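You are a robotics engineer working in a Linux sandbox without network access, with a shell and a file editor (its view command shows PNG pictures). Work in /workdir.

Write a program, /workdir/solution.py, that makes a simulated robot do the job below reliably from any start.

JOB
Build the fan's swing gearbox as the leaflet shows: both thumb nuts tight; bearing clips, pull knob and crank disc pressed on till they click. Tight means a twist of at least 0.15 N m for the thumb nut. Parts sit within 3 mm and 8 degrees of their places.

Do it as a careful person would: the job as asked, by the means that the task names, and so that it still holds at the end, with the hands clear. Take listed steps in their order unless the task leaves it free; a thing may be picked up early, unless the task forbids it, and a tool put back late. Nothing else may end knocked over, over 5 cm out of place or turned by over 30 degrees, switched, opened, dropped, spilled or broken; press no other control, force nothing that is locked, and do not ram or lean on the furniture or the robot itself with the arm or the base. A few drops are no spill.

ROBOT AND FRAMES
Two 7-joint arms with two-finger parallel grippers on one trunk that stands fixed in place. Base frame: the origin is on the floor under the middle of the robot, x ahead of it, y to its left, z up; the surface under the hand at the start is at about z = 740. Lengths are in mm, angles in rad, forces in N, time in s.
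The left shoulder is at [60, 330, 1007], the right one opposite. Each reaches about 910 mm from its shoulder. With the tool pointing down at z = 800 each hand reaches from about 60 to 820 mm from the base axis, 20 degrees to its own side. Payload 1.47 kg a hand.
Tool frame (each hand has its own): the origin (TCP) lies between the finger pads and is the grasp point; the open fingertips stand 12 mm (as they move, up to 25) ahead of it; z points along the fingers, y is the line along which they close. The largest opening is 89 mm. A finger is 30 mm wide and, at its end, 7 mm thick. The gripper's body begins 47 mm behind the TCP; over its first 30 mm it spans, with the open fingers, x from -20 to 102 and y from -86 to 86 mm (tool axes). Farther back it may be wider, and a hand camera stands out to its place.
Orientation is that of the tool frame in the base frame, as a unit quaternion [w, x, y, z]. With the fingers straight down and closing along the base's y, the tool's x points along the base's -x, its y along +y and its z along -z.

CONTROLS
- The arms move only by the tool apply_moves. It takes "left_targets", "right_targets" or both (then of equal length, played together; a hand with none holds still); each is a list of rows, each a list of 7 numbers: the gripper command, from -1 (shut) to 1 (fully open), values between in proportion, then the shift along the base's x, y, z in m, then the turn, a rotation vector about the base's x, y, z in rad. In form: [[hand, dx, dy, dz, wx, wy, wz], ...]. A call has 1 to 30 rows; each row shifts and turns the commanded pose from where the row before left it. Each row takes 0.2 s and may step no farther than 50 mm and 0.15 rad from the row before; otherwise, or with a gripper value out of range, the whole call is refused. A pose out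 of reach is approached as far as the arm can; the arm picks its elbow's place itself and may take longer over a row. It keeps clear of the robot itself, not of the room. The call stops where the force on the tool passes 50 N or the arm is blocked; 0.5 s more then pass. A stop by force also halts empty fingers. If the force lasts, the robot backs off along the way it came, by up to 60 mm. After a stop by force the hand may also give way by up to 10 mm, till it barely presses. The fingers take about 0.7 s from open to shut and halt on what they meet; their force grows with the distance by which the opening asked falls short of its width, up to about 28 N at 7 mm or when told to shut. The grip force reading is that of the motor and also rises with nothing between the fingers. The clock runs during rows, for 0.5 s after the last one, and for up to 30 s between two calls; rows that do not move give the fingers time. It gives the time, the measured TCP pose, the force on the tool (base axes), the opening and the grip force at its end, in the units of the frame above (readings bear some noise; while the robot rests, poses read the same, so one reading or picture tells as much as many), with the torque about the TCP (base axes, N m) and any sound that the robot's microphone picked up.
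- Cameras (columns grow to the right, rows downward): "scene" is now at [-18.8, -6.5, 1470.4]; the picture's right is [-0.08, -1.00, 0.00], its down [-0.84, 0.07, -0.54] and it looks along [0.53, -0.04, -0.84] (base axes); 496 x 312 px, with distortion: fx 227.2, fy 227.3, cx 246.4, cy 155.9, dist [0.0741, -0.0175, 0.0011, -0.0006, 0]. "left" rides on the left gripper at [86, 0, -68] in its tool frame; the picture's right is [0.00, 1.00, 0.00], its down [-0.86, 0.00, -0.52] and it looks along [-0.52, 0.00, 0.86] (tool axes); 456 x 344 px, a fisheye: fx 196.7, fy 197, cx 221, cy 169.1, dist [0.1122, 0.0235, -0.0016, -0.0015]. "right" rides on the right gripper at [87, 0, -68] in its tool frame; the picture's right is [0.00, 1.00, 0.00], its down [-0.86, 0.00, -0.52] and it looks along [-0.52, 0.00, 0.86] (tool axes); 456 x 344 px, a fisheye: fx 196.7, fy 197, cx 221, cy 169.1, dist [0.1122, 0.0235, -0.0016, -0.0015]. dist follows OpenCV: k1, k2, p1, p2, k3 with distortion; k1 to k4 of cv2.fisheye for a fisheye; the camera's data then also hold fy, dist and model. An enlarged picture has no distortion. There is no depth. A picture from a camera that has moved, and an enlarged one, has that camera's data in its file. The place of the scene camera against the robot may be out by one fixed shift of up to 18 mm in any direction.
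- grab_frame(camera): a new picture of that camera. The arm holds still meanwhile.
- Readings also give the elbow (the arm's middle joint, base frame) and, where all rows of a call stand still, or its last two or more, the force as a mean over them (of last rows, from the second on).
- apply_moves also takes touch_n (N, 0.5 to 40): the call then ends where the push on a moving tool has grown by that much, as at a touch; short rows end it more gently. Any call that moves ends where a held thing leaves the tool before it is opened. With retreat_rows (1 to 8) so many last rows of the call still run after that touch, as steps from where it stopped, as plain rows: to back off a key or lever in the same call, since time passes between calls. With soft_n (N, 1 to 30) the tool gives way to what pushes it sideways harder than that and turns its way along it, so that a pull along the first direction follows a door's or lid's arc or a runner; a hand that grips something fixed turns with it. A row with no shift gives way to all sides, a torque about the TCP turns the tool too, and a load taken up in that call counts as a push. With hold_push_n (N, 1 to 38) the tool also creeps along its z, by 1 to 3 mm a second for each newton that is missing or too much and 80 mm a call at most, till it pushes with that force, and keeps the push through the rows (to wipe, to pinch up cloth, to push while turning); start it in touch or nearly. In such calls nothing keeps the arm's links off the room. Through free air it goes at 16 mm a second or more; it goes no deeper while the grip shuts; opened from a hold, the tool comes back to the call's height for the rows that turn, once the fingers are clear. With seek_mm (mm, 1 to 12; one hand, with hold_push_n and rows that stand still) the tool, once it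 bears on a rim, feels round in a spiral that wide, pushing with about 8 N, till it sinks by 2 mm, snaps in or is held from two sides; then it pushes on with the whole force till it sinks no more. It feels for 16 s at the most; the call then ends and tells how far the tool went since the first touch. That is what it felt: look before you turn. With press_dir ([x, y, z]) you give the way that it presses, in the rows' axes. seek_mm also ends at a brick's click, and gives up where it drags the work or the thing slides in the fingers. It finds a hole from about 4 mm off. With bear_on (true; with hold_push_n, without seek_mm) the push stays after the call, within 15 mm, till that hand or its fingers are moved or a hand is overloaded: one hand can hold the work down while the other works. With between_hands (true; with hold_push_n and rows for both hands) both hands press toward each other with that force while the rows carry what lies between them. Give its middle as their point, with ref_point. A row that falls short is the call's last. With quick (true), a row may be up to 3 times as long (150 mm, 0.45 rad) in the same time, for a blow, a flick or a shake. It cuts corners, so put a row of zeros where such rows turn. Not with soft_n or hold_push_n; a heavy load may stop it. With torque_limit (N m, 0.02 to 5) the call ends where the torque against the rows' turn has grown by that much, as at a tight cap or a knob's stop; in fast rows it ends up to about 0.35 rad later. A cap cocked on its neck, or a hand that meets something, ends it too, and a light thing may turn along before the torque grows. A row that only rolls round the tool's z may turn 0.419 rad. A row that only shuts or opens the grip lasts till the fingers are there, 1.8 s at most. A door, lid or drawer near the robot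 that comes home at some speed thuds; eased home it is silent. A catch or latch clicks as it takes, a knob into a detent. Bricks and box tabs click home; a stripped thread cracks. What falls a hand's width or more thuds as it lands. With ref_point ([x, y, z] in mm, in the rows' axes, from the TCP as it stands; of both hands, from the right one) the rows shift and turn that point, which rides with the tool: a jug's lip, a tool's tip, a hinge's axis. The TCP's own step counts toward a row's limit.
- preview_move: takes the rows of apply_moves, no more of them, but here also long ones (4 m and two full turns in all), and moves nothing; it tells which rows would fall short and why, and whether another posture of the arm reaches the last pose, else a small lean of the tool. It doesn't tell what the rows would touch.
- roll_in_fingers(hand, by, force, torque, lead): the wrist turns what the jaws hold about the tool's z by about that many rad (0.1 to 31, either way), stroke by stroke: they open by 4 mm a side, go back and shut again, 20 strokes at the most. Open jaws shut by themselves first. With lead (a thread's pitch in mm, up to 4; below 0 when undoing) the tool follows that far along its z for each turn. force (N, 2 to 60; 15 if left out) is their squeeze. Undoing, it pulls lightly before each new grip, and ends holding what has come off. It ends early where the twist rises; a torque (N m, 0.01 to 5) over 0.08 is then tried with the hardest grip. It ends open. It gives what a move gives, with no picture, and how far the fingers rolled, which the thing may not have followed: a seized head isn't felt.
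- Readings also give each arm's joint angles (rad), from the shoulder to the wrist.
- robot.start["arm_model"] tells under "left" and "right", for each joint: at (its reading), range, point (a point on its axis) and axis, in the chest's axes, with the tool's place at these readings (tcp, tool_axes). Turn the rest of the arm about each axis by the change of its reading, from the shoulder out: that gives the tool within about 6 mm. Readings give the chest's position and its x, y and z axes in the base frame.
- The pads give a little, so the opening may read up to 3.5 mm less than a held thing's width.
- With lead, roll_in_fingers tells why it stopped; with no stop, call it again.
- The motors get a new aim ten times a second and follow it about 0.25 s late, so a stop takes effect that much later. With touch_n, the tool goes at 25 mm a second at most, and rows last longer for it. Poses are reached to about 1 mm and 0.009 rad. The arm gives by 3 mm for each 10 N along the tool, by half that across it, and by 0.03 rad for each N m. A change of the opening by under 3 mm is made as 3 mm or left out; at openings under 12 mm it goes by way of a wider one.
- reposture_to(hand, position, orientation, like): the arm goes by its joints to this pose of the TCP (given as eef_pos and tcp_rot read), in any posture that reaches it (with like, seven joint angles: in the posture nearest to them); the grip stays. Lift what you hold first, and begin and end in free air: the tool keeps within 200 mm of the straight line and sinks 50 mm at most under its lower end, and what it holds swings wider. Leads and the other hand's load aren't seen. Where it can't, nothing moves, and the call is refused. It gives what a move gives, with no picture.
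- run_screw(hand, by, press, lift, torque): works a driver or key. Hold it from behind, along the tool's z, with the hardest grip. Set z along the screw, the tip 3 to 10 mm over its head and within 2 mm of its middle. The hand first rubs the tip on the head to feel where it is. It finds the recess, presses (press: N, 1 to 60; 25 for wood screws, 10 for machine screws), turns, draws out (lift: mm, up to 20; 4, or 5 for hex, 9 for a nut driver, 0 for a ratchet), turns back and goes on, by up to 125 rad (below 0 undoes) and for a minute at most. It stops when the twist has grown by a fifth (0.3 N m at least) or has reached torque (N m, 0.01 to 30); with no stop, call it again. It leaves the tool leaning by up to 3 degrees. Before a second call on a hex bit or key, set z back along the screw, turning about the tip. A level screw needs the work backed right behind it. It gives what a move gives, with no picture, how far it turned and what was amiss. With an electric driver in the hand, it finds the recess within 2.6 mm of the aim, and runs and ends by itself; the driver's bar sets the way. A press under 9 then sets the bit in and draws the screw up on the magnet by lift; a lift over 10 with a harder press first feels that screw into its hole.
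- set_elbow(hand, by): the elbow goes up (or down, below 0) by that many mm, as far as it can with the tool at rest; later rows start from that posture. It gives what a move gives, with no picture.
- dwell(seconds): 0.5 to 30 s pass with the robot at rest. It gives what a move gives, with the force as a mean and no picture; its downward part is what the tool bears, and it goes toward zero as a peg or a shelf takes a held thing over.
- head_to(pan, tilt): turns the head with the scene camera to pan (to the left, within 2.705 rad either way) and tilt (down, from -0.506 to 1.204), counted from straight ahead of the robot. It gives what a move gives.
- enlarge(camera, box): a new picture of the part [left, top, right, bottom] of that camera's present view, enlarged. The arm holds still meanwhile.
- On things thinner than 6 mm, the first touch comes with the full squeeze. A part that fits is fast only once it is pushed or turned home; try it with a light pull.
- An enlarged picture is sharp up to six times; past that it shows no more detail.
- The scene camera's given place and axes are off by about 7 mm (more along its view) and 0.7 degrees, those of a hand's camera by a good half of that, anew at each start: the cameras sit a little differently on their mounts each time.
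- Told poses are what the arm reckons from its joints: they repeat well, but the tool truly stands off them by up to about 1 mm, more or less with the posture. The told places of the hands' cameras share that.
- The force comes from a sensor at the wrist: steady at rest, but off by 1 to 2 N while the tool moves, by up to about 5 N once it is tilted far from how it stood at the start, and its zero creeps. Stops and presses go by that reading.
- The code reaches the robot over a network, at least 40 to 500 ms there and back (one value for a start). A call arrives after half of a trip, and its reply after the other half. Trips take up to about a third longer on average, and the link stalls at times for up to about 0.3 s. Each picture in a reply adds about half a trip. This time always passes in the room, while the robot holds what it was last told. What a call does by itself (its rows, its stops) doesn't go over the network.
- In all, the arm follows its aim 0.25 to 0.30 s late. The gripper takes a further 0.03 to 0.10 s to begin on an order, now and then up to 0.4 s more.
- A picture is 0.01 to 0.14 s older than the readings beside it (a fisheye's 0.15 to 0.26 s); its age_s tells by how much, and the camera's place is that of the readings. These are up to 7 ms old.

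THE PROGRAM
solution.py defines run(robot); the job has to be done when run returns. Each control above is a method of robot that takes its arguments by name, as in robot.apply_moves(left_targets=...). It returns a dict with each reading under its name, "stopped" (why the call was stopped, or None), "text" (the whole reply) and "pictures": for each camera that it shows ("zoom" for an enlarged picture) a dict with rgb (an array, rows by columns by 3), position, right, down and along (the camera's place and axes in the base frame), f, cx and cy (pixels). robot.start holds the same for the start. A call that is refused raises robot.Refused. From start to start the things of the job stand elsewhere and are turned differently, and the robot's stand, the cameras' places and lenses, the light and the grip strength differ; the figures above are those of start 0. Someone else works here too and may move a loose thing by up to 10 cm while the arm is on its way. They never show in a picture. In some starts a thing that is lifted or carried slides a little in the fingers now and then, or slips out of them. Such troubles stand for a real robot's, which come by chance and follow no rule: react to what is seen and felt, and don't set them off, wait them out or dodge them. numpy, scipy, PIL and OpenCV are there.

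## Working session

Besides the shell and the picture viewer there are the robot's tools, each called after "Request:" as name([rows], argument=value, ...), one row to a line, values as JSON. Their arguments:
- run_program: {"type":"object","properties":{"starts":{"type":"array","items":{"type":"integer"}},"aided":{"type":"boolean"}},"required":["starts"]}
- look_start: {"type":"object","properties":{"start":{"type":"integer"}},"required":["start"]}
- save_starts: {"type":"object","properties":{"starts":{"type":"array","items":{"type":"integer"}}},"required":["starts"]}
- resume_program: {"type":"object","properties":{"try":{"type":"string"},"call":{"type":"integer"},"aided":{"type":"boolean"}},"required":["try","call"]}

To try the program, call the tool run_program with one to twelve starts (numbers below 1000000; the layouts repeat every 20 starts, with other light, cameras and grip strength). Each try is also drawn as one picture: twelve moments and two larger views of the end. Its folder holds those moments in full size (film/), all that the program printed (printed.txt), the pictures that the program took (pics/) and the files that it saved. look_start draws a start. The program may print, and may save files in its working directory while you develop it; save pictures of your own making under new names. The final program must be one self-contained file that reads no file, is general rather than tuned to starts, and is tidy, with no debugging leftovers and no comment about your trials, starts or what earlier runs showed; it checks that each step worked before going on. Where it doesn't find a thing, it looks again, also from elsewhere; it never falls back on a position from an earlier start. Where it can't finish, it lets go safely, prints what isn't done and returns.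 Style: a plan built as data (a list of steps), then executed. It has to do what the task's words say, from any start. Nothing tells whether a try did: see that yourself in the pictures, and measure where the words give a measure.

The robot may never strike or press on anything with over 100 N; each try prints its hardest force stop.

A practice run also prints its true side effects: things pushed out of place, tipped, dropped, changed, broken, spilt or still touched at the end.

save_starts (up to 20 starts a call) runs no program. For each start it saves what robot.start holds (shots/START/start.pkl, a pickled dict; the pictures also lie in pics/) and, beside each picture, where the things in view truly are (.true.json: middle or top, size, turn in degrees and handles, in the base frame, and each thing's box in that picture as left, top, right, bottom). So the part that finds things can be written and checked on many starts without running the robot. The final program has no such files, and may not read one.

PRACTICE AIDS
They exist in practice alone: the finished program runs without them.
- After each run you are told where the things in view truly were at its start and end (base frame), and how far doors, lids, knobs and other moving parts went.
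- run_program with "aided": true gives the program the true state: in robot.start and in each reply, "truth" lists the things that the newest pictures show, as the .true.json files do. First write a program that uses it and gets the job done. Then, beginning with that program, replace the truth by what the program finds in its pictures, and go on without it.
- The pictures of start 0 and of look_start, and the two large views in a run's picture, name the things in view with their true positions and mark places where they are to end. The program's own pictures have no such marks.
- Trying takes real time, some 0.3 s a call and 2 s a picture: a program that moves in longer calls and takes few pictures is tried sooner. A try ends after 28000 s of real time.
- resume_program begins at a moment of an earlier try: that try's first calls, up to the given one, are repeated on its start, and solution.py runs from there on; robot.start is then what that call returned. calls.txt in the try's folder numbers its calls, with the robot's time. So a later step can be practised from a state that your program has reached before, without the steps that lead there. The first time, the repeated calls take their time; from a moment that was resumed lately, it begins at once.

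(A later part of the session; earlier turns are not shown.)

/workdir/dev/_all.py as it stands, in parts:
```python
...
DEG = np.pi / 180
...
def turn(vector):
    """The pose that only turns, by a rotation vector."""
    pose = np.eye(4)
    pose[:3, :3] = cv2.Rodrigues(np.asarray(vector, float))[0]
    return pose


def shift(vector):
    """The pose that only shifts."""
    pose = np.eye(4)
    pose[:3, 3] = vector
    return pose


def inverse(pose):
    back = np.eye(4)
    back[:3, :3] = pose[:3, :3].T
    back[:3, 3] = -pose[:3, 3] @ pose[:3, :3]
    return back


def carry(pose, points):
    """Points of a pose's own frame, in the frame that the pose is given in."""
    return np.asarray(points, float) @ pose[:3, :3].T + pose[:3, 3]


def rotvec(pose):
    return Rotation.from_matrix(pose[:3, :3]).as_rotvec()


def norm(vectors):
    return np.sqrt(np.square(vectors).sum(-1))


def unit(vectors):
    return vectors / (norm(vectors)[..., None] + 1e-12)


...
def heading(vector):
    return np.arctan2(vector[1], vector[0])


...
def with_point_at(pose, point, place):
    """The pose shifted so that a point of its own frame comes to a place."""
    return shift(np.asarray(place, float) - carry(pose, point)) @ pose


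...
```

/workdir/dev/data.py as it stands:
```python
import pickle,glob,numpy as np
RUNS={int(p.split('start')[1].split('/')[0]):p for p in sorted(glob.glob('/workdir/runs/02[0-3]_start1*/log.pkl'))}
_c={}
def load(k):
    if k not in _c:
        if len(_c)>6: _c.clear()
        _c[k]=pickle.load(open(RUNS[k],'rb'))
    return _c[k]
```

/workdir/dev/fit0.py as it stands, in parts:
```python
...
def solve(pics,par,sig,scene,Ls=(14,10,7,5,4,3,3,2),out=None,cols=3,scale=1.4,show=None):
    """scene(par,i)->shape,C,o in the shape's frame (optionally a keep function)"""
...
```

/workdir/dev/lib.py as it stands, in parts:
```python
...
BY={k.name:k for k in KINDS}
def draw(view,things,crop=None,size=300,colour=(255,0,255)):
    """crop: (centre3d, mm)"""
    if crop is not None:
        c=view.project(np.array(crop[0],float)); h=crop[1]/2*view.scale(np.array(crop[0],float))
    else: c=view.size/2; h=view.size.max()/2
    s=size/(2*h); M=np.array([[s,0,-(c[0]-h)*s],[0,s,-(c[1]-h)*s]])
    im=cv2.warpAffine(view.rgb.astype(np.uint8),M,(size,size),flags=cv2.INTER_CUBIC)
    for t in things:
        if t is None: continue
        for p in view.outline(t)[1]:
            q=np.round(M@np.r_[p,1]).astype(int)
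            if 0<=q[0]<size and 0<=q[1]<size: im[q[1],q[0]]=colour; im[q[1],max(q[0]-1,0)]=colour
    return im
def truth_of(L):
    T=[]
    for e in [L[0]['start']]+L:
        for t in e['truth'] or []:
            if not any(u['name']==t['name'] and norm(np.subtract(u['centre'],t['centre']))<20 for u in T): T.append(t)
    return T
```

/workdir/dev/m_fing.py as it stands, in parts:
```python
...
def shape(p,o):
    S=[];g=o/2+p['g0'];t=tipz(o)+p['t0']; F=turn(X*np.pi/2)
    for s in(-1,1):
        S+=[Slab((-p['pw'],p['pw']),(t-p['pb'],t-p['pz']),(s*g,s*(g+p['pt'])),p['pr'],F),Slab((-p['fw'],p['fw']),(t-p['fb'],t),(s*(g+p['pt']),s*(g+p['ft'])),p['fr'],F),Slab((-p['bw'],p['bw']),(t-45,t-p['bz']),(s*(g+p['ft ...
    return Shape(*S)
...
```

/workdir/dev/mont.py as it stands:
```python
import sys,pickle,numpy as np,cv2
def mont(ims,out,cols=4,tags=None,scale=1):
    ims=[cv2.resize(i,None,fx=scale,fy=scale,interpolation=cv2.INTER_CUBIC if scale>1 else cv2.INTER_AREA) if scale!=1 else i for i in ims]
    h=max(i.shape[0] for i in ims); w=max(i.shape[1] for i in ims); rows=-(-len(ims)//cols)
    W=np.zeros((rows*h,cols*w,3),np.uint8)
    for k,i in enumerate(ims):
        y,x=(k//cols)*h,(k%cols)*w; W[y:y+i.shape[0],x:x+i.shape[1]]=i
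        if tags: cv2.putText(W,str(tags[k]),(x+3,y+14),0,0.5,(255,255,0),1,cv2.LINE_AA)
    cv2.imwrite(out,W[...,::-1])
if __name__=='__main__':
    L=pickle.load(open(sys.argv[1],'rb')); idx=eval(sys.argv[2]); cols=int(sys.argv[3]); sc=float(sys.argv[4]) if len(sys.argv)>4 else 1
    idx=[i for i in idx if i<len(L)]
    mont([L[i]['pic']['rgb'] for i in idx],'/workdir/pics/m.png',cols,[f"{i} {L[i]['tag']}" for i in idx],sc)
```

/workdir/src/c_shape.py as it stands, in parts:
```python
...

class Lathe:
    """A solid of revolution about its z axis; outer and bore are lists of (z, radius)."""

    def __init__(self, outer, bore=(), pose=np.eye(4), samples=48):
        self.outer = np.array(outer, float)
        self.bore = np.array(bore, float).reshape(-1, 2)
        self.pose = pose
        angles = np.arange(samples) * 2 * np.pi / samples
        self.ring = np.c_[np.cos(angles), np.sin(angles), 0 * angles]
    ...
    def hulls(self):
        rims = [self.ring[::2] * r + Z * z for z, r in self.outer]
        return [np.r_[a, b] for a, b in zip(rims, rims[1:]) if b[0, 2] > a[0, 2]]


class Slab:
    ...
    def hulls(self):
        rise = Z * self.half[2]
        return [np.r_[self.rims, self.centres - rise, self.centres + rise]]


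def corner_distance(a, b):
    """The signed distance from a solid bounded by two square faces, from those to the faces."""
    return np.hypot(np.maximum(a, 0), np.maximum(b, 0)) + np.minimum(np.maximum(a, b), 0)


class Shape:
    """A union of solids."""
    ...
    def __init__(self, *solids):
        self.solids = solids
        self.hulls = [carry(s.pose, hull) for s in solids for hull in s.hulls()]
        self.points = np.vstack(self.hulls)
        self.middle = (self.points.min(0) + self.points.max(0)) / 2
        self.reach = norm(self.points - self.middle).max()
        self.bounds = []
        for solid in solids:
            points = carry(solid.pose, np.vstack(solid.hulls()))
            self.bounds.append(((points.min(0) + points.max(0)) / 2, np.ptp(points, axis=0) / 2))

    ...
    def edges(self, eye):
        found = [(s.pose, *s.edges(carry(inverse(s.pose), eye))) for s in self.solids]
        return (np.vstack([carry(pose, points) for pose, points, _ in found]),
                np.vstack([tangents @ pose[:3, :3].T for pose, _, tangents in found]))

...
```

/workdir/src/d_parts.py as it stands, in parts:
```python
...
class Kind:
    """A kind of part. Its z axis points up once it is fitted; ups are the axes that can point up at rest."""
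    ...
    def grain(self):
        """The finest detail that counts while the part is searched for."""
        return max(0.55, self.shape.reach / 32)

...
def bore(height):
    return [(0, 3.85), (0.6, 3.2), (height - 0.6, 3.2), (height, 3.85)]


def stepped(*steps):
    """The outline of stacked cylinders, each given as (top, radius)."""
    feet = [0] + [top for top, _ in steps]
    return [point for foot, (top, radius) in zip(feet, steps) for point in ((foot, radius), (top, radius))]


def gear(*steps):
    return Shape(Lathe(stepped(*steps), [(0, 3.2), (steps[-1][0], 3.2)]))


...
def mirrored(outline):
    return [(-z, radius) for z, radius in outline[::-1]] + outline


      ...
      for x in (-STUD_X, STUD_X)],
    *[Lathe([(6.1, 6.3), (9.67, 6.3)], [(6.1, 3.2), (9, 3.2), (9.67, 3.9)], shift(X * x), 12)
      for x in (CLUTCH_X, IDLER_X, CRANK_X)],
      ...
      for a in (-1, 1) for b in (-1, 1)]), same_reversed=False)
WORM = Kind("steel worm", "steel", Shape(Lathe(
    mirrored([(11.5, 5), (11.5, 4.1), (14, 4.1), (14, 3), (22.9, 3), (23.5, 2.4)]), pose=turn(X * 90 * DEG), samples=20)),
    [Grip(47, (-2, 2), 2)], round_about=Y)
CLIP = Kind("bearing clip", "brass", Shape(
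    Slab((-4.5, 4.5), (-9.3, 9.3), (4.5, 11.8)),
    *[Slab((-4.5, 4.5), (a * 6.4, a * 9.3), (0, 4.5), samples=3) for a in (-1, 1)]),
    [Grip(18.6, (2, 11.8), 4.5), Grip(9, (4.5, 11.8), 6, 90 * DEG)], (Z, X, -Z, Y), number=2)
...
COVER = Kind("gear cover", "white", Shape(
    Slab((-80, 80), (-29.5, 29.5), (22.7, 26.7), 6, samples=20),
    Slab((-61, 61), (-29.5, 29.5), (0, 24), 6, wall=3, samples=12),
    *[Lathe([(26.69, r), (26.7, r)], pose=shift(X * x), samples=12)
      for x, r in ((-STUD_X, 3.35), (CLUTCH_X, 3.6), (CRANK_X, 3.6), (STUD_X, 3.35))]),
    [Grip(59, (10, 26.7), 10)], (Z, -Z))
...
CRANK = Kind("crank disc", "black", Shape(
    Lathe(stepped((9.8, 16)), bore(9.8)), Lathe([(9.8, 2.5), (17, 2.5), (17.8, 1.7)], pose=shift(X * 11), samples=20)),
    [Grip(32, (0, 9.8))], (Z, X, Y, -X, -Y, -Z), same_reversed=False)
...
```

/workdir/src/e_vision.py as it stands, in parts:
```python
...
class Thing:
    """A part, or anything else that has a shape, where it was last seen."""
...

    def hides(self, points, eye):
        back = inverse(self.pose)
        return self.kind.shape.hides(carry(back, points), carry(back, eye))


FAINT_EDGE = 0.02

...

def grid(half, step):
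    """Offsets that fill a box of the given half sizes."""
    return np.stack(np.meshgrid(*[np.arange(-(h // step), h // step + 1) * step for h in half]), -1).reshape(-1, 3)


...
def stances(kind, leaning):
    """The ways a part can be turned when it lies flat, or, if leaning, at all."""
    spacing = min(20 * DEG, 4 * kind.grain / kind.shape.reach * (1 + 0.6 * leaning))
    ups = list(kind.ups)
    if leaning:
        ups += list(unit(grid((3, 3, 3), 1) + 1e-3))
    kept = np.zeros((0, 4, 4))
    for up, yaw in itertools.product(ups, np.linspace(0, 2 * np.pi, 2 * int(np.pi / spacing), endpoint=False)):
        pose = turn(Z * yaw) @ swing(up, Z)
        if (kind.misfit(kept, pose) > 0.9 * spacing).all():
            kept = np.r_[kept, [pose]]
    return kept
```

View /workdir/pics/m.png

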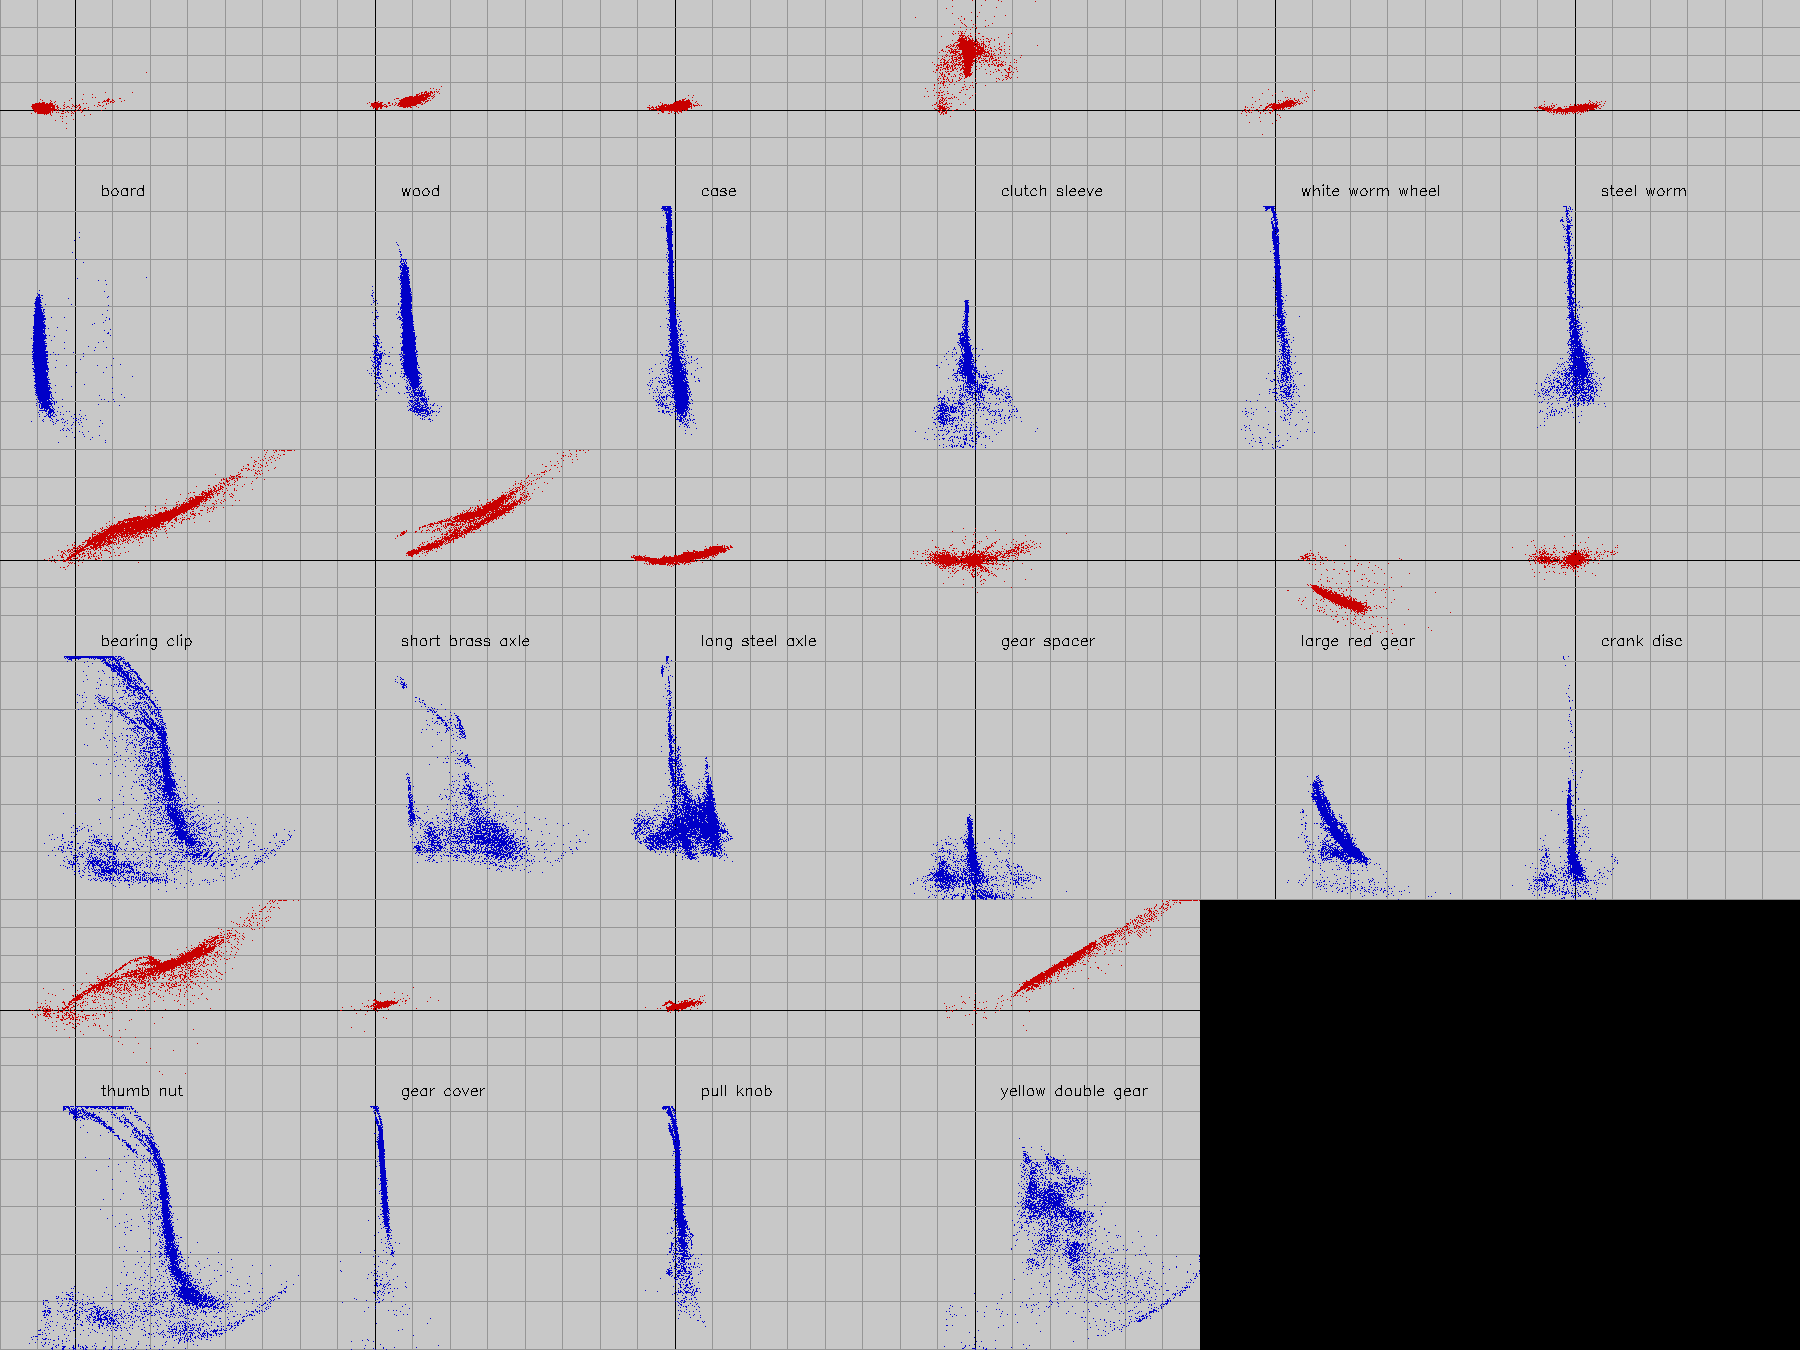

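```bash
cd /workdir && python3 - <<'E'
s=open('src/c_shape.py').read()
a=s.index('class Lathe'); b=s.index('def corner_distance')
s=s[:a]+'''def strokes(start, end, spacing, soft=False):
    """A straight edge cut into pieces: rows of a piece's middle, its extent, and whether it looks soft."""
    count = 1 + int(norm(end - start) / spacing)
    middles = start + (np.arange(count)[:, None] + 0.5) / count * (end - start)
    return np.c_[middles, 0 * middles + (end - start) / count, np.full(count, soft)]


def arc_strokes(centre, radius, spacing, soft=False, first=0.0, span=2 * np.pi):
    """The same for a level arc."""
    count = 1 + int(span * max(radius / spacing, 2.5))
    angles = first + (np.arange(count) + 0.5) * span / count
    out = np.c_[np.cos(angles), np.sin(angles), 0 * angles] * radius
    return np.c_[centre + out, np.cross(Z, out) * span / count, np.full(count, soft)]


class Lathe:
    """A solid of revolution about its z axis; outer and bore are lists of (z, radius), toothed one of radii."""

    def __init__(self, outer, bore=(), toothed=(), pose=np.eye(4), spacing=1.2):
        self.bore = np.array(bore, float).reshape(-1, 2)
        self.walls = [(z0, r0, z1, r1) for (z0, r0), (z1, r1) in zip(outer, outer[1:]) if z1 > z0]
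        self.toothed = toothed
        self.pose = pose
        self.spacing = spacing
        self.rims = np.vstack([arc_strokes(Z * z, r - 0.5, 2 * spacing, True) if r in toothed
                               else arc_strokes(Z * z, r, spacing) for z, r in [*outer, *bore]])
        self.hulls = [np.r_[arc_strokes(Z * z0, r0, 3), arc_strokes(Z * z1, r1, 3)][:, :3]
                      for z0, r0, z1, r1 in self.walls]

    def distance(self, points):
        """Roughly the signed distance of points from the surface."""
        radius, z = np.hypot(points[..., 0], points[..., 1]), points[..., 2]
        nearest = np.inf
        for z0, r0, z1, r1 in self.walls:
            wall = np.interp(z, (z0, z1), (r0, r1)) if r0 != r1 else r0 - 0.5 * (r0 in self.toothed)
            nearest = np.minimum(nearest, corner_distance(radius - wall, np.maximum(z0 - z, z - z1)))
        if len(self.bore):
            nearest = np.maximum(nearest, np.interp(z, *self.bore.T, left=-9, right=-9) - radius)
        return nearest

    def edges(self, eye):
        """The rims, and the outline as seen from the eye, as strokes."""
        found = [self.rims]
        for z0, r0, z1, r1 in self.walls:
            cosine = (r0 + (r1 - r0) * (eye[2] - z0) / (z1 - z0)) / (norm(eye[:2]) + 1e-9)
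            for sign in (-1, 1) if abs(cosine) < 1 and z1 - z0 > 1.5 else ():
                angle = heading(eye) + sign * np.arccos(cosine)
                out = np.array([np.cos(angle), np.sin(angle), 0])
                found.append(strokes(out * r0 + Z * z0, out * r1 + Z * z1, self.spacing, r0 in self.toothed))
        return np.vstack(found)


class Slab:
    """A box between the given x, y and z limits; its edges along z may be rounded, and it may be a mere wall."""

    QUADRANTS = np.array([[1, 1, 0], [-1, 1, 0], [-1, -1, 0], [1, -1, 0]])

    def __init__(self, xs, ys, zs, corner=0.0, wall=None, pose=np.eye(4), spacing=2.5):
        limits = np.array([xs, ys, zs], float)
        self.middle = limits.mean(1)
        self.half = np.ptp(limits, axis=1) / 2
        self.corner = corner
        self.wall = wall
        self.pose = pose
        self.spacing = spacing
        self.centres = self.middle + self.QUADRANTS * (self.half - corner)
        self.rise = Z * self.half[2]
        rims = []
        for rise, radius in itertools.product((-self.rise, self.rise), (corner, corner - wall) if wall else (corner,)):
            for k, out in enumerate(np.array([X, Y, -X, -Y]) * radius):
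                rims.append(strokes(self.centres[k - 1] + rise + out, self.centres[k] + rise + out, spacing))
                if radius:
                    rims.append(arc_strokes(self.centres[k] + rise, radius, spacing, False, k * np.pi / 2, np.pi / 2))
        self.rims = np.vstack(rims)
        self.hulls = [np.r_[self.rims[:, :3], self.centres - self.rise, self.centres + self.rise]]

    def distance(self, points):
        q = np.abs(points - self.middle) - self.half
        side = corner_distance(q[..., 0] + self.corner, q[..., 1] + self.corner) - self.corner
        return corner_distance(np.maximum(side, -side - self.wall) if self.wall else side, q[..., 2])

    def edges(self, eye):
        found = [self.rims]
        for centre, quadrant in zip(self.centres, self.QUADRANTS):
            across = unit(np.array([centre[1] - eye[1], eye[0] - centre[0], 0]))
            if not self.corner or np.prod((across * quadrant)[:2]) >= 0:
                middle = centre + self.corner * np.abs(across) * quadrant
                found.append(strokes(middle - self.rise, middle + self.rise, self.spacing))
        return np.vstack(found)


'''+s[b:]
s=s.replace("for hull in s.hulls()]","for hull in s.hulls]").replace("np.vstack(solid.hulls())","np.vstack(solid.hulls)")
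a=s.index("        found = [(s.pose, *s.edges"); b=s.index("    def hides")
s=s[:a]+'''        found = [(solid.pose, solid.edges(carry(inverse(solid.pose), eye))) for solid in self.solids]
        return np.vstack([np.hstack([carry(pose, rows[:, :3]), rows[:, 3:6] @ pose[:3, :3].T, rows[:, 6:]])
                          for pose, rows in found])

'''+s[b:]
open('src/c_shape.py','w').write(s)

import re
s=open('src/d_parts.py').read()
s=re.sub(r",\s*samples=\d+","",s)
s=s.replace("shift(X * x), 12)","pose=shift(X * x))")
s=s.replace("return Shape(Lathe(stepped(*steps), [(0, 3.2), (steps[-1][0], 3.2)]))","return Shape(Lathe(stepped(*steps), [(0, 3.2), (steps[-1][0], 3.2)], [r for _, r in steps if r > 7]))")
s=s.replace("mirrored([(11.5, 5), (11.5, 4.1), (14, 4.1), (14, 3), (22.9, 3), (23.5, 2.4)]), pose","mirrored([(11.5, 5), (11.5, 4.1), (14, 4.1), (14, 3), (22.9, 3), (23.5, 2.4)]), toothed=[5], pose")
s=s.replace("Slab((-4.5, 4.5), (-9.3, 9.3), (4.5, 11.8))","Slab((-4.5, 4.5), (-9.3, 9.3), (4.5, 11.8), spacing=1.2)").replace("(a * 6.4, a * 9.3), (0, 4.5))","(a * 6.4, a * 9.3), (0, 4.5), spacing=1.2)")
s=s.replace("return max(0.55, self.shape.reach / 32)","toothed = any(solid.rims[:, 6].any() for solid in self.shape.solids)\n        return max(1.1 if toothed else 0.55, self.shape.reach / 40)")
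open('src/d_parts.py','w').write(s)

s=open('src/e_vision.py').read()
a=s.index('FAINT_EDGE = 0.02'); b=s.index('def grid(')
s=s[:a]+'''BOARD_BLUE = np.array([0.79, 1.0, 1.23])
FAINT_EDGE = 0.03
TOOTH_BLUR = 1.1


def ramp(values, zero, one):
    return np.clip((values - zero) / (one - zero), 0, 1)


def likeness(rgb, colour):
    """How well each pixel fits a colour, from 0 to 1."""
    red, green, blue = np.moveaxis(np.log(rgb + 6), -1, 0)
    warmth, lime, light = red - blue, green - (red + blue) / 2, rgb[..., 1]
    neutral = ramp(warmth, -0.26, -0.12) * ramp(warmth, 0.44, 0.3) * ramp(np.abs(lime), 0.2, 0.1)
    yellow = ramp(lime, 0.11, 0.2) * ramp(warmth, 0.1, 0.4)
    return {
        "blue": lambda: ramp(warmth, -0.1, -0.22) * ramp(light, 20, 40),
        "green": lambda: ramp(lime - 0.4 * np.maximum(warmth, 0), 0.12, 0.3),
        "red": lambda: ramp(lime, -0.05, -0.18) * ramp(warmth, 0.1, 0.4),
        "yellow": lambda: yellow,
        "brass": lambda: np.maximum(yellow, 0.7 * ramp(light, 225, 250)),
        "white": lambda: neutral * ramp(light, 40, 110),
        "grey": lambda: neutral * ramp(light, 25, 55),
        "black": lambda: np.maximum(neutral * ramp(light, 150, 100), ramp(light, 45, 25)),
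    }[colour]()


def sample(image, pixels):
    """The image's values at a two-dimensional array of pixel positions; zero outside."""
    return cv2.remap(image, pixels.astype(np.float32), None, cv2.INTER_LINEAR)


def edge_tensor(rgb, blur):
    """For each pixel its squared relative contrast, as a vector at twice the gradient's angle and as a number."""
    smooth = cv2.GaussianBlur(rgb, (0, 0), blur)
    dx, dy = cv2.Sobel(smooth, -1, 1, 0), cv2.Sobel(smooth, -1, 0, 1)
    xx, xy, yy = [cv2.transform(product, np.ones((1, 3))) for product in (dx * dx, dx * dy, dy * dy)]
    light = cv2.GaussianBlur(smooth[..., 1], (0, 0), 3 * blur) + 50
    return np.dstack([xx - yy, 2 * xy, xx + yy]) * ((blur ** 2 + 1) / 64 / light[..., None] ** 2)


def doubled(normals):
    return np.c_[normals[:, 0] ** 2 - normals[:, 1] ** 2, 2 * normals[:, 0] * normals[:, 1]]


class View:
    """A picture without distortion, the pose of the camera that took it, and the things that may block its sight."""

    def __init__(self, picture, correction=np.eye(4), gains=1.0, screens=()):
        self.rgb = (picture["rgb"] * gains).astype(np.float32)
        self.focal = picture["f"]
        self.centre = np.array([picture["cx"], picture["cy"]])
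        self.size = np.array(self.rgb.shape[1::-1])
        axes = np.column_stack([picture[name] for name in ("right", "down", "along")])
        self.pose = shift(picture["position"]) @ turn(rotvec(axes)) @ correction
        self.eye = self.pose[:3, 3]
        self.screens = list(screens)
        self.maps = {}

    def project(self, points):
        local = (points - self.eye) @ self.pose[:3, :3]
        return self.centre + self.focal * local[..., :2] / np.maximum(local[..., 2:], 1)

    def on_level(self, pixels, z):
        """Where the rays of pixels come to a height."""
        rays = (pixels - self.centre) / self.focal @ self.pose[:3, :2].T + self.pose[:3, 2]
        return self.eye + rays * (z - self.eye[2]) / np.minimum(rays[..., 2:], -1e-3)

    def scale(self, point):
        """Pixels for each mm at a point."""
        return self.focal / max((point - self.eye) @ self.pose[:3, 2], 30)

    def shows(self, points, margin=3):
        pixels = self.project(points)
        return ((pixels > margin) & (pixels < self.size - margin)).all(-1)

    def map(self, function, argument):
        """A function of the whole picture, worked out once."""
        if (function, argument) not in self.maps:
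            self.maps[function, argument] = function(self.rgb, argument)
        return self.maps[function, argument]

    def features(self, colour, zoom):
        """The picture shrunk by zoom, as edge directions and likeness to a colour."""
        smooth = cv2.GaussianBlur(np.dstack([self.rgb, self.map(likeness, colour)]), (0, 0), 0.45 / zoom)
        small = cv2.warpAffine(smooth, np.eye(2, 3) * zoom, (self.size * zoom).astype(int).tolist())
        tensor = edge_tensor(small[..., :3], 0.6)
        return np.dstack([tensor[..., :2] / (tensor[..., 2:] + (2 * FAINT_EDGE) ** 2), small[..., 3]])

    def silhouette(self, thing):
        body = np.zeros(self.size[::-1], np.uint8)
        for hull in thing.kind.shape.hulls:
            corners = np.clip(self.project(carry(thing.pose, hull)), -2000, 2000)
            cv2.fillConvexPoly(body, cv2.convexHull(np.round(corners).astype(np.int32)), 1)
        return body


class Outline:
    """Those edges of a thing that a view should show. On the silhouette the normals point outward."""

    def __init__(self, view, thing):
        self.view = view
        self.colour = thing.kind.colour
        self.scale = view.scale(thing.middle)
        rows = thing.kind.shape.edges(carry(inverse(thing.pose), view.eye))
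        points = carry(thing.pose, rows[:, :3])
        keep = np.flatnonzero(view.shows(points))
        for screen in [thing] + view.screens:
            keep = keep[~screen.hides(points[keep], view.eye)]
        self.points, self.soft = points[keep], rows[keep, 6] > 0
        self.pixels = view.project(self.points)
        along = view.project(self.points + 0.1 * rows[keep, 3:6] @ thing.pose[:3, :3].T) - self.pixels
        self.lengths = 10 * norm(along) / self.scale
        self.normals = unit(along[:, ::-1] * [-1, 1])
        self.outer = np.zeros(len(keep), bool)
        if len(keep):
            before, behind = self.across(view.silhouette(thing), np.array([-1.6, 1.6])).T
            self.normals[behind > before] *= -1
            self.outer = behind != before

    def across(self, image, steps):
        return sample(image, self.pixels[:, None] + self.normals[:, None] * steps[..., None])

    def edges(self, reach):
        """The edges met along each normal within a reach in mm: their offsets, their strengths from 0 to 1,
        and how far the part's colour ends at them."""
        stride = max(0.7, reach * self.scale / 25)
        steps = np.arange(-int(reach * self.scale / stride) - 3, int(reach * self.scale / stride) + 4) * stride
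        tensor = self.across(self.view.map(edge_tensor, 1), steps)
        if self.soft.any():
            blurred = self.view.map(edge_tensor, max(1, round(TOOTH_BLUR * self.scale)))
            tensor[self.soft] = self.across(blurred, steps)[self.soft]
        along_normal = (tensor[..., :2] * doubled(self.normals)[:, None]).sum(2)
        contrast = np.sqrt(np.maximum(along_normal - 0.3 * tensor[..., 2], 0))
        before, at, after = contrast[:, :-2], contrast[:, 1:-1], contrast[:, 2:]
        peak = (at > before) & (at >= after)
        offsets = steps[1:-1] + peak * stride / 2 * (after - before) / np.maximum(2 * at - before - after, 1e-9)
        apart = 1 + self.scale * (0.5 + 0.7 * self.soft[:, None])
        inside, outside = [self.across(self.view.map(likeness, self.colour), offsets + side * apart) for side in (-1, 1)]
        return offsets / self.scale, peak * at ** 2 / (at ** 2 + FAINT_EDGE ** 2), inside - outside

    def slack(self):
        """How far an edge may lie off its stroke, in mm."""
        return (0.2 + 0.7 / self.scale + 0.4 * self.soft)[:, None]


def evidence(thing, views):
    """The share of the thing's edges that the views show, that of its silhouette's colour, and the edges' length."""
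    sums = np.array([0, 5.0, 0, 5.0])
    for outline in (Outline(view, thing) for view in views):
        if len(outline.points):
            offsets, strengths, contrast = outline.edges(1.5)
            met = (strengths * np.exp(-0.5 * (offsets / outline.slack()) ** 2)).max(1)
            rim = outline.lengths * outline.outer
            sums += met @ outline.lengths, outline.lengths.sum(), contrast[:, offsets.shape[1] // 2] @ rim, rim.sum()
    return sums[0] / sums[1], sums[2] / sums[3], sums[1]


def refine(thing, views, spread, reach, axes=np.eye(4)):
    """The thing moved so that its outline lies on the edges found within reach (mm) of it.

    spread is how far it may be expected to shift along the three axes, and to turn about them.
    """
    frame = with_point_at(axes, 0 * X, thing.middle)
    local = inverse(frame) @ thing.pose
    moved = np.zeros(6)
    for span in sorted({reach, max(reach / 2, 1), 1}, reverse=True):
        rows = []
        for outline in (Outline(view, thing) for view in views):
            if len(outline.points):
                moves = outline.view.project(outline.points + 0.01 * frame[:3, :3].T[:, None]) - outline.pixels
                slopes = (moves * outline.normals).sum(2).T / (0.01 * outline.scale)
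                slopes = np.c_[slopes, np.cross(carry(inverse(frame), outline.points), slopes)] * spread
                offsets, strengths, contrast = outline.edges(span + 0.3)
                strengths[outline.outer] *= 0.4 + 2 * np.maximum(contrast[outline.outer], 0)
                rows.append((slopes, offsets, strengths, outline.slack(), outline.lengths[:, None]))
        step = np.zeros(6)
        for blur in span * np.geomspace(0.5, 0.1, 5):
            matrix, pull = np.eye(6), -moved
            for slopes, offsets, strengths, slack, lengths in rows:
                misses = offsets - (slopes @ step)[:, None]
                shares = strengths * np.exp(-0.5 * misses ** 2 / (blur ** 2 + 0.6 * slack ** 2))
                shares *= 0.5 * lengths / ((shares.sum(1, keepdims=True) + 0.2) * slack ** 2)
                matrix += slopes.T * shares.sum(1) @ slopes
                pull += slopes.T @ (shares * offsets).sum(1)
            step = np.linalg.solve(matrix, pull)
        moved += step
        frame = frame @ shift((step * spread)[:3]) @ turn((step * spread)[3:])
        thing = Thing(thing.kind, frame @ local)
    return thing


def stencil(outline, zoom):
    """Weights for the edge directions and the colour along an outline in its view shrunk by zoom, and their corner."""
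    pixels = outline.pixels * zoom
    corner = np.floor(pixels.min(0)) - 3
    weights = np.zeros((*(pixels.max(0) - corner + 4).astype(int)[::-1], 3), np.float32)

    def add(layers, side, values):
        np.add.at(weights[..., layers], tuple(np.round(pixels - corner + side * outline.normals).astype(int).T[::-1]), values)
    add(slice(2), 0, doubled(outline.normals) * outline.lengths[:, None])
    add(2, -1.6, outline.lengths * outline.outer)
    add(2, 1.6, -outline.lengths * outline.outer)
    return weights, corner


def search(kind, views, poses, offsets, grain):
    """Scores each pose at the best of the offsets. Gives (score, thing) pairs, the best first."""
    middle = Thing(kind, poses[0]).middle
    layers = []
    for view in views:
        zoom = min(1.0, 1 / (grain * view.scale(middle)))
        shifts = np.round((view.project(middle + offsets) - view.project(middle)) * zoom).astype(int)
        layers.append((view, zoom, view.features(kind.colour, zoom), shifts.min(0), shifts - shifts.min(0)))
    found = []
    for pose in poses:
        total, length = np.zeros(len(offsets)), 20
        for view, zoom, features, first, shifts in layers:
            outline = Outline(view, Thing(kind, pose))
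            if len(outline.points):
                weights, corner = stencil(outline, zoom)
                size = (weights.shape[1::-1] + shifts.max(0)).tolist()
                window = cv2.warpAffine(features, np.c_[np.eye(2), -corner - first], size, flags=cv2.INTER_NEAREST)
                total += cv2.matchTemplate(window, weights, cv2.TM_CCORR)[shifts[:, 1], shifts[:, 0]]
                length += outline.lengths.sum()
        found.append((total.max() / length ** 0.5, Thing(kind, shift(offsets[total.argmax()]) @ pose)))
    return sorted(found, key=lambda pair: -pair[0])


'''+s[b:]
s=s.replace("spacing = min(20 * DEG, 4 * kind.grain / kind.shape.reach * (1 + 0.6 * leaning))","spacing = 26 * DEG if leaning else min(18 * DEG, 4.5 / kind.shape.reach ** 0.9)")
open('src/e_vision.py','w').write(s)
E
sed -i 's/"steel",/"grey",/' src/d_parts.py
cd dev; sed -i 's/for p in view.outline(t)\[1\]:/for p in Outline(view,t).pixels:/; s/view.rgb.astype(np.uint8)/np.clip(view.rgb,0,255).astype(np.uint8)/' lib.py
cat >> lib.py <<'E'
try:
    CAL=pickle.load(open('/workdir/dev/cal.pkl','rb')); BLUE=pickle.load(open('/workdir/dev/blue.pkl','rb'))
except Exception: pass
def VW(k,e,screens=()): return View(e['pic'],CAL[k,e['hand']],BOARD_BLUE/BLUE[k,e['hand']],screens)
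def case_of(L):
    red=[t for t in truth_of(L) if 'red gear' in t['name']][0]; return np.array([red['centre'][0]+135,red['centre'][1]+145,748])
E
cat > t_boot.py <<'E'
from lib import *
ims=[];tags=[];GT={}; ST={}
RACK=Kind('r','x',Shape(Slab((-11,11),(-60,60),(0,10),3)))
for k in RUNS:
  L=load(k); rack=Thing(RACK,shift(case_of(L)+[75,215,0]))
  for i,e in enumerate(L[:-1]):
    if e['tag'] in BY and L[i+1]['tag']==e['tag'] and norm(e['P']-L[i+1]['P'])<1:
        kind=BY[e['tag']]; V=[VW(k,x,[rack]) for x in L[i:i+2]]; t0=time.time()
        R=search(kind,V,[with_point_at(p,kind.shape.middle,e['P']) for p in stances(kind,kind not in (COVER,CLIP,CRANK,WORM) or (k,kind)==(108,CRANK))],grid((3,3,3),kind.grain/1.5),kind.grain)
        T=[refine(t,V,[3,3,3,.2,.2,.2],3*kind.grain) for _,t in R[:4]]
        def sc(t): a,b,l=evidence(t,V); return (a+.5*b-.4)*l
        t=max(T,key=sc); t=refine(t,V,[3,3,3,.2,.2,.2],1)
        GT[k,i]=t.pose; ev=np.array(evidence(t,V)); tilt=np.degrees(np.arccos(t.pose[2,2] if kind is not WORM else t.pose[2,1]))
        ST.setdefault(kind.name,[]).append(np.r_[t.middle-e['P'],ev[:2],time.time()-t0])
        if norm((t.middle-e['P'])*[1,1,.6])>1.8 or ev[0]<.4 or abs((tilt+45)%90-45)>5: print(k,i,kind.name,t.middle-e['P'],round(tilt),round(R[0][0],2),ev,round(time.time()-t0,1)); ims+=[draw(v,[t],(e['P'],kind.shape.reach*2.6),220) for v in V]; tags+=[f'{k} {i}','']
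for n,s in ST.items(): s=np.array(s); print(n,len(s),s.mean(0),s[:,:3].std(0),s[:,3:5].min(0))
pickle.dump(GT,open('gt.pkl','wb'))
mont(ims[:48],'../pics/m.png',8,tags)
E
python3 t_boot.py
```

```text
101 17 white worm wheel [-0.37  0.09 -8.42] 173 15.31 [  0.54   0.45 344.4 ] 0.5
101 19 steel worm [-0.18 -1.25 -0.78] 92 9.5 [  0.38   0.54 361.88] 0.2
101 55 gear cover [ 1.54 -0.41  3.6 ] 170 49.39 [   0.56    0.88 2737.58] 1.5
101 59 thumb nut [-0.73 -0.31  0.7 ] 46 17.27 [  0.75   0.79 301.13] 0.3
100 17 clutch sleeve [ 0.26 -0.59 -1.04] 133 14.77 [  0.69   0.9  240.35] 0.1
100 23 long steel axle [ 0.55 -2.42 -0.88] 4 10.73 [  0.73   0.69 117.33] 0.2
100 25 long steel axle [ 0.33 -1.5  -1.62] 3 10.93 [  0.81   0.7  118.32] 0.2
100 27 steel worm [ 0.06 -0.9   0.78] 88 10.29 [  0.36   0.53 377.35] 0.2
100 58 large red gear [0.37 0.41 0.98] 175 16.9 [  0.76   0.45 376.88] 0.2
102 27 bearing clip [ 0.71 -0.56 -0.35] 96 18.94 [  0.64   0.82 263.29] 0.4
102 46 white worm wheel [-0.24 -1.16 -5.37] 174 15.53 [  0.7    0.61 340.36] 0.3
103 19 long steel axle [0.34 1.39 1.89] 1 11.14 [  0.79   0.53 132.85] 0.2
104 21 white worm wheel [ 1.69 -0.35 -8.31] 169 14.16 [  0.65   0.39 346.31] 0.3
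104 50 yellow double gear [-0.62  0.33  0.75] 164 15.02 [  0.49   0.53 496.5 ] 0.3
105 58 white worm wheel [ 0.19 -0.47 -5.51] 172 14.77 [  0.71   0.71 345.86] 0.3
107 13 white worm wheel [ 0.45 -0.22 -0.54] 10 14.17 [  0.59   0.41 468.45] 0.3
107 25 long steel axle [-0.16 -1.95 -0.04] 3 11.05 [  0.62   0.62 120.2 ] 0.2
107 43 large red gear [-0.04  0.15 -0.07] 175 17.44 [  0.76   0.37 371.85] 0.2
108 15 steel worm [ 0.37 -0.4   1.14] 86 11.17 [  0.34   0.6  380.24] 0.2
clutch sleeve 8 [-0.04  0.08 -0.04  0.67  0.89  0.18] [0.5  0.4  0.78] [0.51 0.81]
white worm wheel 8 [ 0.21 -0.24 -3.17  0.64  0.53  0.29] [0.63 0.43 3.91] [0.54 0.39]
steel worm 7 [ 0.07 -0.25  0.54  0.41  0.6   0.2 ] [0.19 0.67 0.65] [0.34 0.53]
bearing clip 18 [ 0.13 -0.47 -0.51  0.69  0.84  0.39] [0.32 0.51 0.46] [0.52 0.67]
short brass axle 9 [0.15 0.21 0.58 0.77 0.86 0.17] [0.31 0.6  1.07] [0.66 0.77]
long steel axle 18 [ 0.18 -0.11  0.29  0.77  0.58  0.18] [0.2  1.07 1.  ] [0.56 0.5 ]
gear spacer 9 [ 0.14 -0.34  0.6   0.77  0.83  0.18] [0.22 0.5  0.96] [0.73 0.77]
large red gear 9 [-0.15  0.15  0.36  0.79  0.45  0.2 ] [0.34 0.29 0.33] [0.76 0.35]
crank disc 8 [-0.05  0.25 -0.09  0.77  0.83  0.76] [0.43 0.31 0.8 ] [0.72 0.71]
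thumb nut 16 [-0.13  0.12  0.24  0.74  0.76  0.3 ] [0.45 0.47 0.69] [0.61 0.64]
gear cover 8 [0.13 0.14 0.91 0.81 0.87 1.6 ] [0.67 0.51 1.1 ] [0.56 0.81]
pull knob 9 [-0.06  0.2   0.38  0.76  0.84  0.4 ] [0.21 0.47 0.62] [0.65 0.77]
yellow double gear 8 [ 0.01 -0.06  1.16  0.61  0.54  0.35] [0.36 0.35 0.62] [0.49 0.39]
```

View /workdir/pics/m.png

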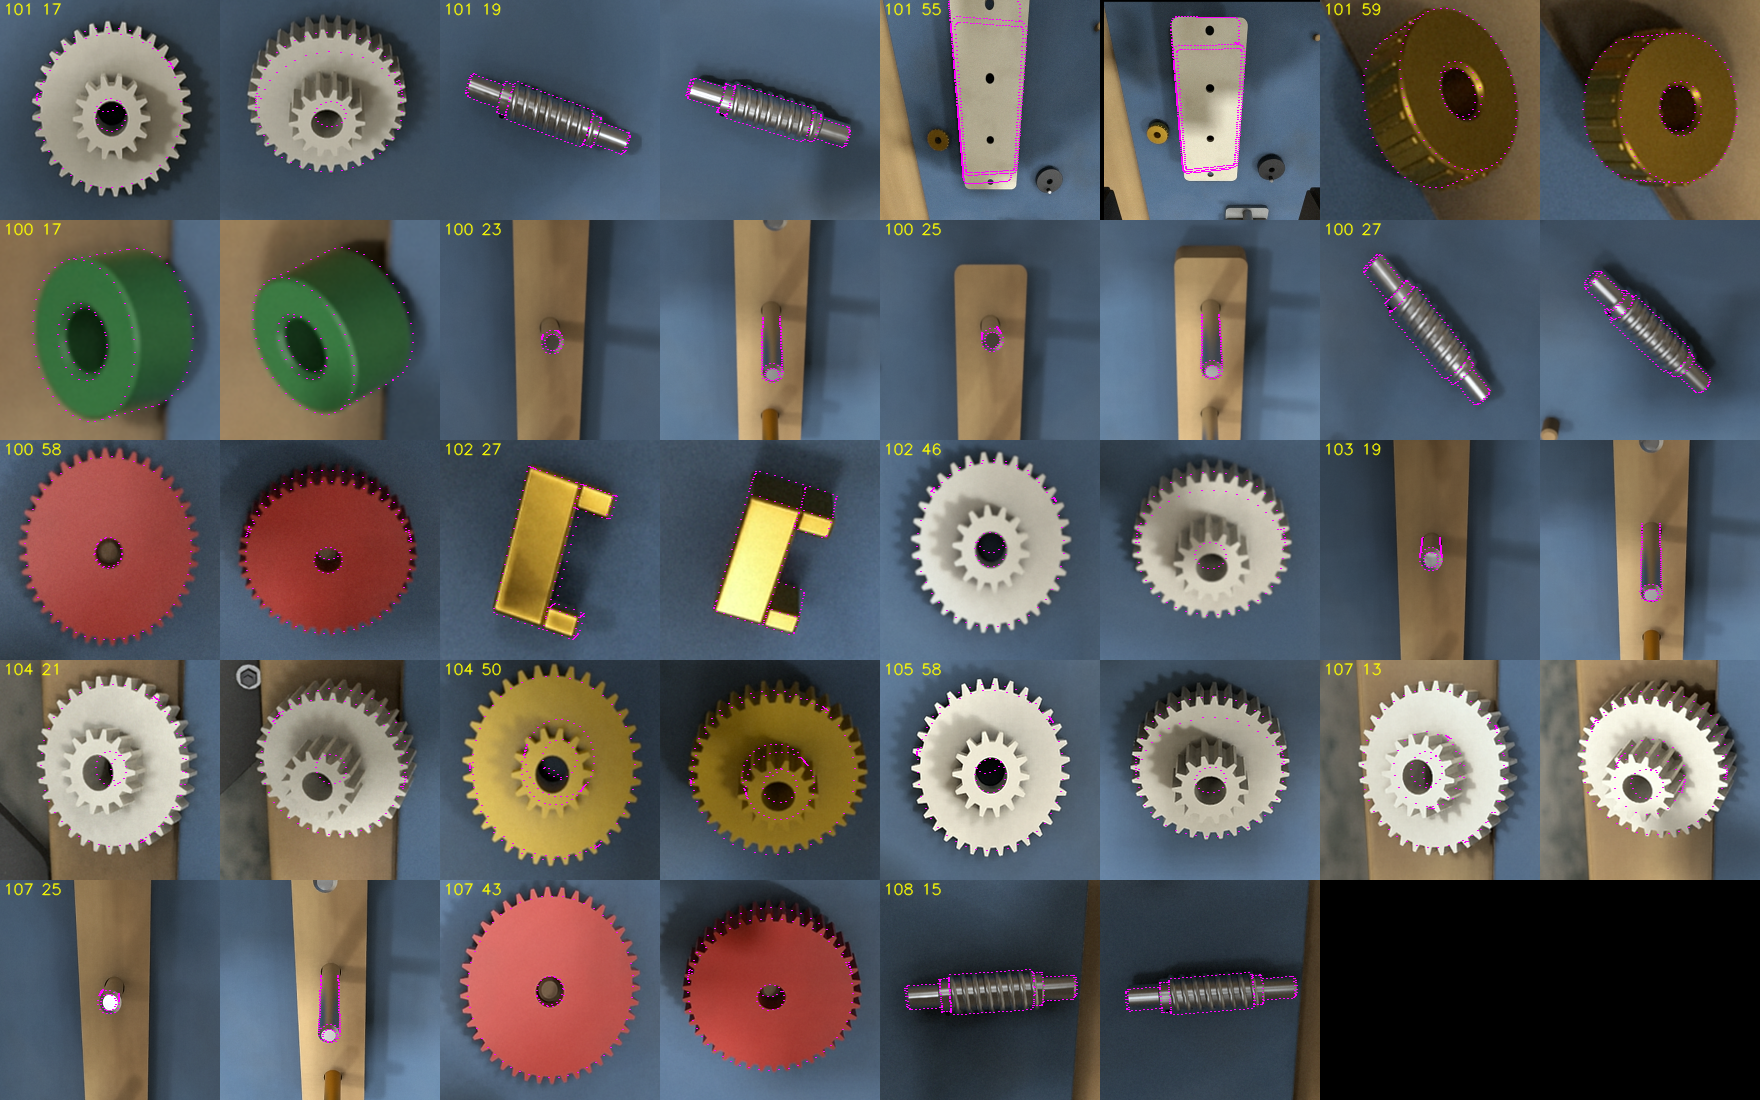

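```bash
cd /workdir/dev && cat > t.py <<'E'
from lib import *
# space carving of fixtures with "not blue" over all tiles of all runs
spots={'restA':(-155,140),'restB':(-115,140),'peg1':(-25,222),'peg2':(-25,292),'peg3':(-75,-280)}
g=np.stack(np.meshgrid(np.arange(-14,14.1,.5),np.arange(-14,14.1,.5),np.arange(0,22,1.),indexing='ij'),-1)
acc={n:[0,0] for n in spots}
M=np.stack(np.meshgrid(np.arange(330,-300,-1.),np.arange(520,-480,-1.),[0],indexing='ij'),-1)[:,:,0]; stack=[]
for k in RUNS:
  L=load(k); c=case_of(L); tot=0; cnt=0
  for e in L[1:]:
    if e['tag']=='fingers': continue
    v=VW(k,e); nb=1-likeness(v.rgb,'blue')
    for n,s in spots.items():
        P=c+[*s,0]
        if v.shows(P,30) and v.scale(P)>1.2:
            acc[n][0]=acc[n][0]+sample(nb,v.project(P+g).reshape(57*57,-1,2)).reshape(g.shape[:3]); acc[n][1]+=1
    if e['tag']=='tile':
        w=v.shows(M+c-Z*4)[...,None]*1.; tot=tot+w*sample(v.rgb,v.project(M+c-Z*4)); cnt=cnt+w
  stack.append(np.where(cnt>0,tot/(cnt+1e-9),np.nan).astype(np.float32))
for n,(a,c) in acc.items():
    m=a/c>.8; print(n,c,[(z,(g[:,:,z][m[:,:,z]][:,:2].min(0)).tolist(),g[:,:,z][m[:,:,z]][:,:2].max(0).tolist()) for z in range(1,22,3) if m[:,:,z].any()])
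im=np.nan_to_num(np.nanmedian(stack,0)).astype(np.uint8)
for x in range(-300,331,50): im[min(330-x,629),::4]=255
for y in range(-450,520,50): im[::4,520-y]=255
cv2.imwrite('../pics/m.png',cv2.resize(im,None,fx=1.5,fy=1.5)[...,::-1])
E
python3 t.py 2>/dev/null; python3 - <<'E'
import json,glob
for k in range(20):
    T={}
    for f in glob.glob(f'/workdir/shots/{k}/**/*.true.json',recursive=True):
        d=json.load(open(f)); d=d if isinstance(d,list) else d.get('things',d)
        for t in d: T[t['name']]=t
    for n in T:
        if 'leaflet' in n or 'table' in n or 'bench' in n: print(k,T['large red gear']['centre'],T[n])
E
```

```text
restA 21 [(1, [7.5, 2.5], [14.0, 14.0]), (4, [7.0, 0.0], [14.0, 14.0]), (7, [6.5, 1.0], [14.0, 14.0]), (10, [6.0, 2.0], [14.0, 14.0]), (13, [7.0, 3.5], [14.0, 14.0]), (16, [11.0, 5.5], [13.5, 11.5])]
restB 41 [(1, [5.0, 3.0], [12.0, 14.0]), (4, [4.5, 0.5], [13.0, 14.0]), (7, [4.5, 0.5], [13.0, 14.0]), (10, [5.5, 2.0], [13.0, 14.0]), (13, [5.5, 3.0], [13.0, 14.0]), (16, [7.0, 4.5], [12.5, 13.0]), (19, [8.0, 6.0], [10.5, 9.0])]
peg1 14 [(1, [3.0, 0.0], [8.0, 5.5]), (4, [2.5, 0.5], [8.0, 6.0]), (7, [3.0, 1.0], [7.5, 6.0]), (10, [3.0, 3.0], [7.0, 6.5]), (13, [4.0, 5.0], [5.5, 6.5])]
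peg2 16 [(1, [3.5, -0.5], [8.0, 5.5]), (4, [3.0, 0.0], [8.0, 6.0]), (7, [3.0, 1.0], [8.0, 6.0]), (10, [3.5, 2.5], [7.0, 5.5]), (13, [4.0, 4.0], [5.0, 5.0])]
peg3 35 []
```

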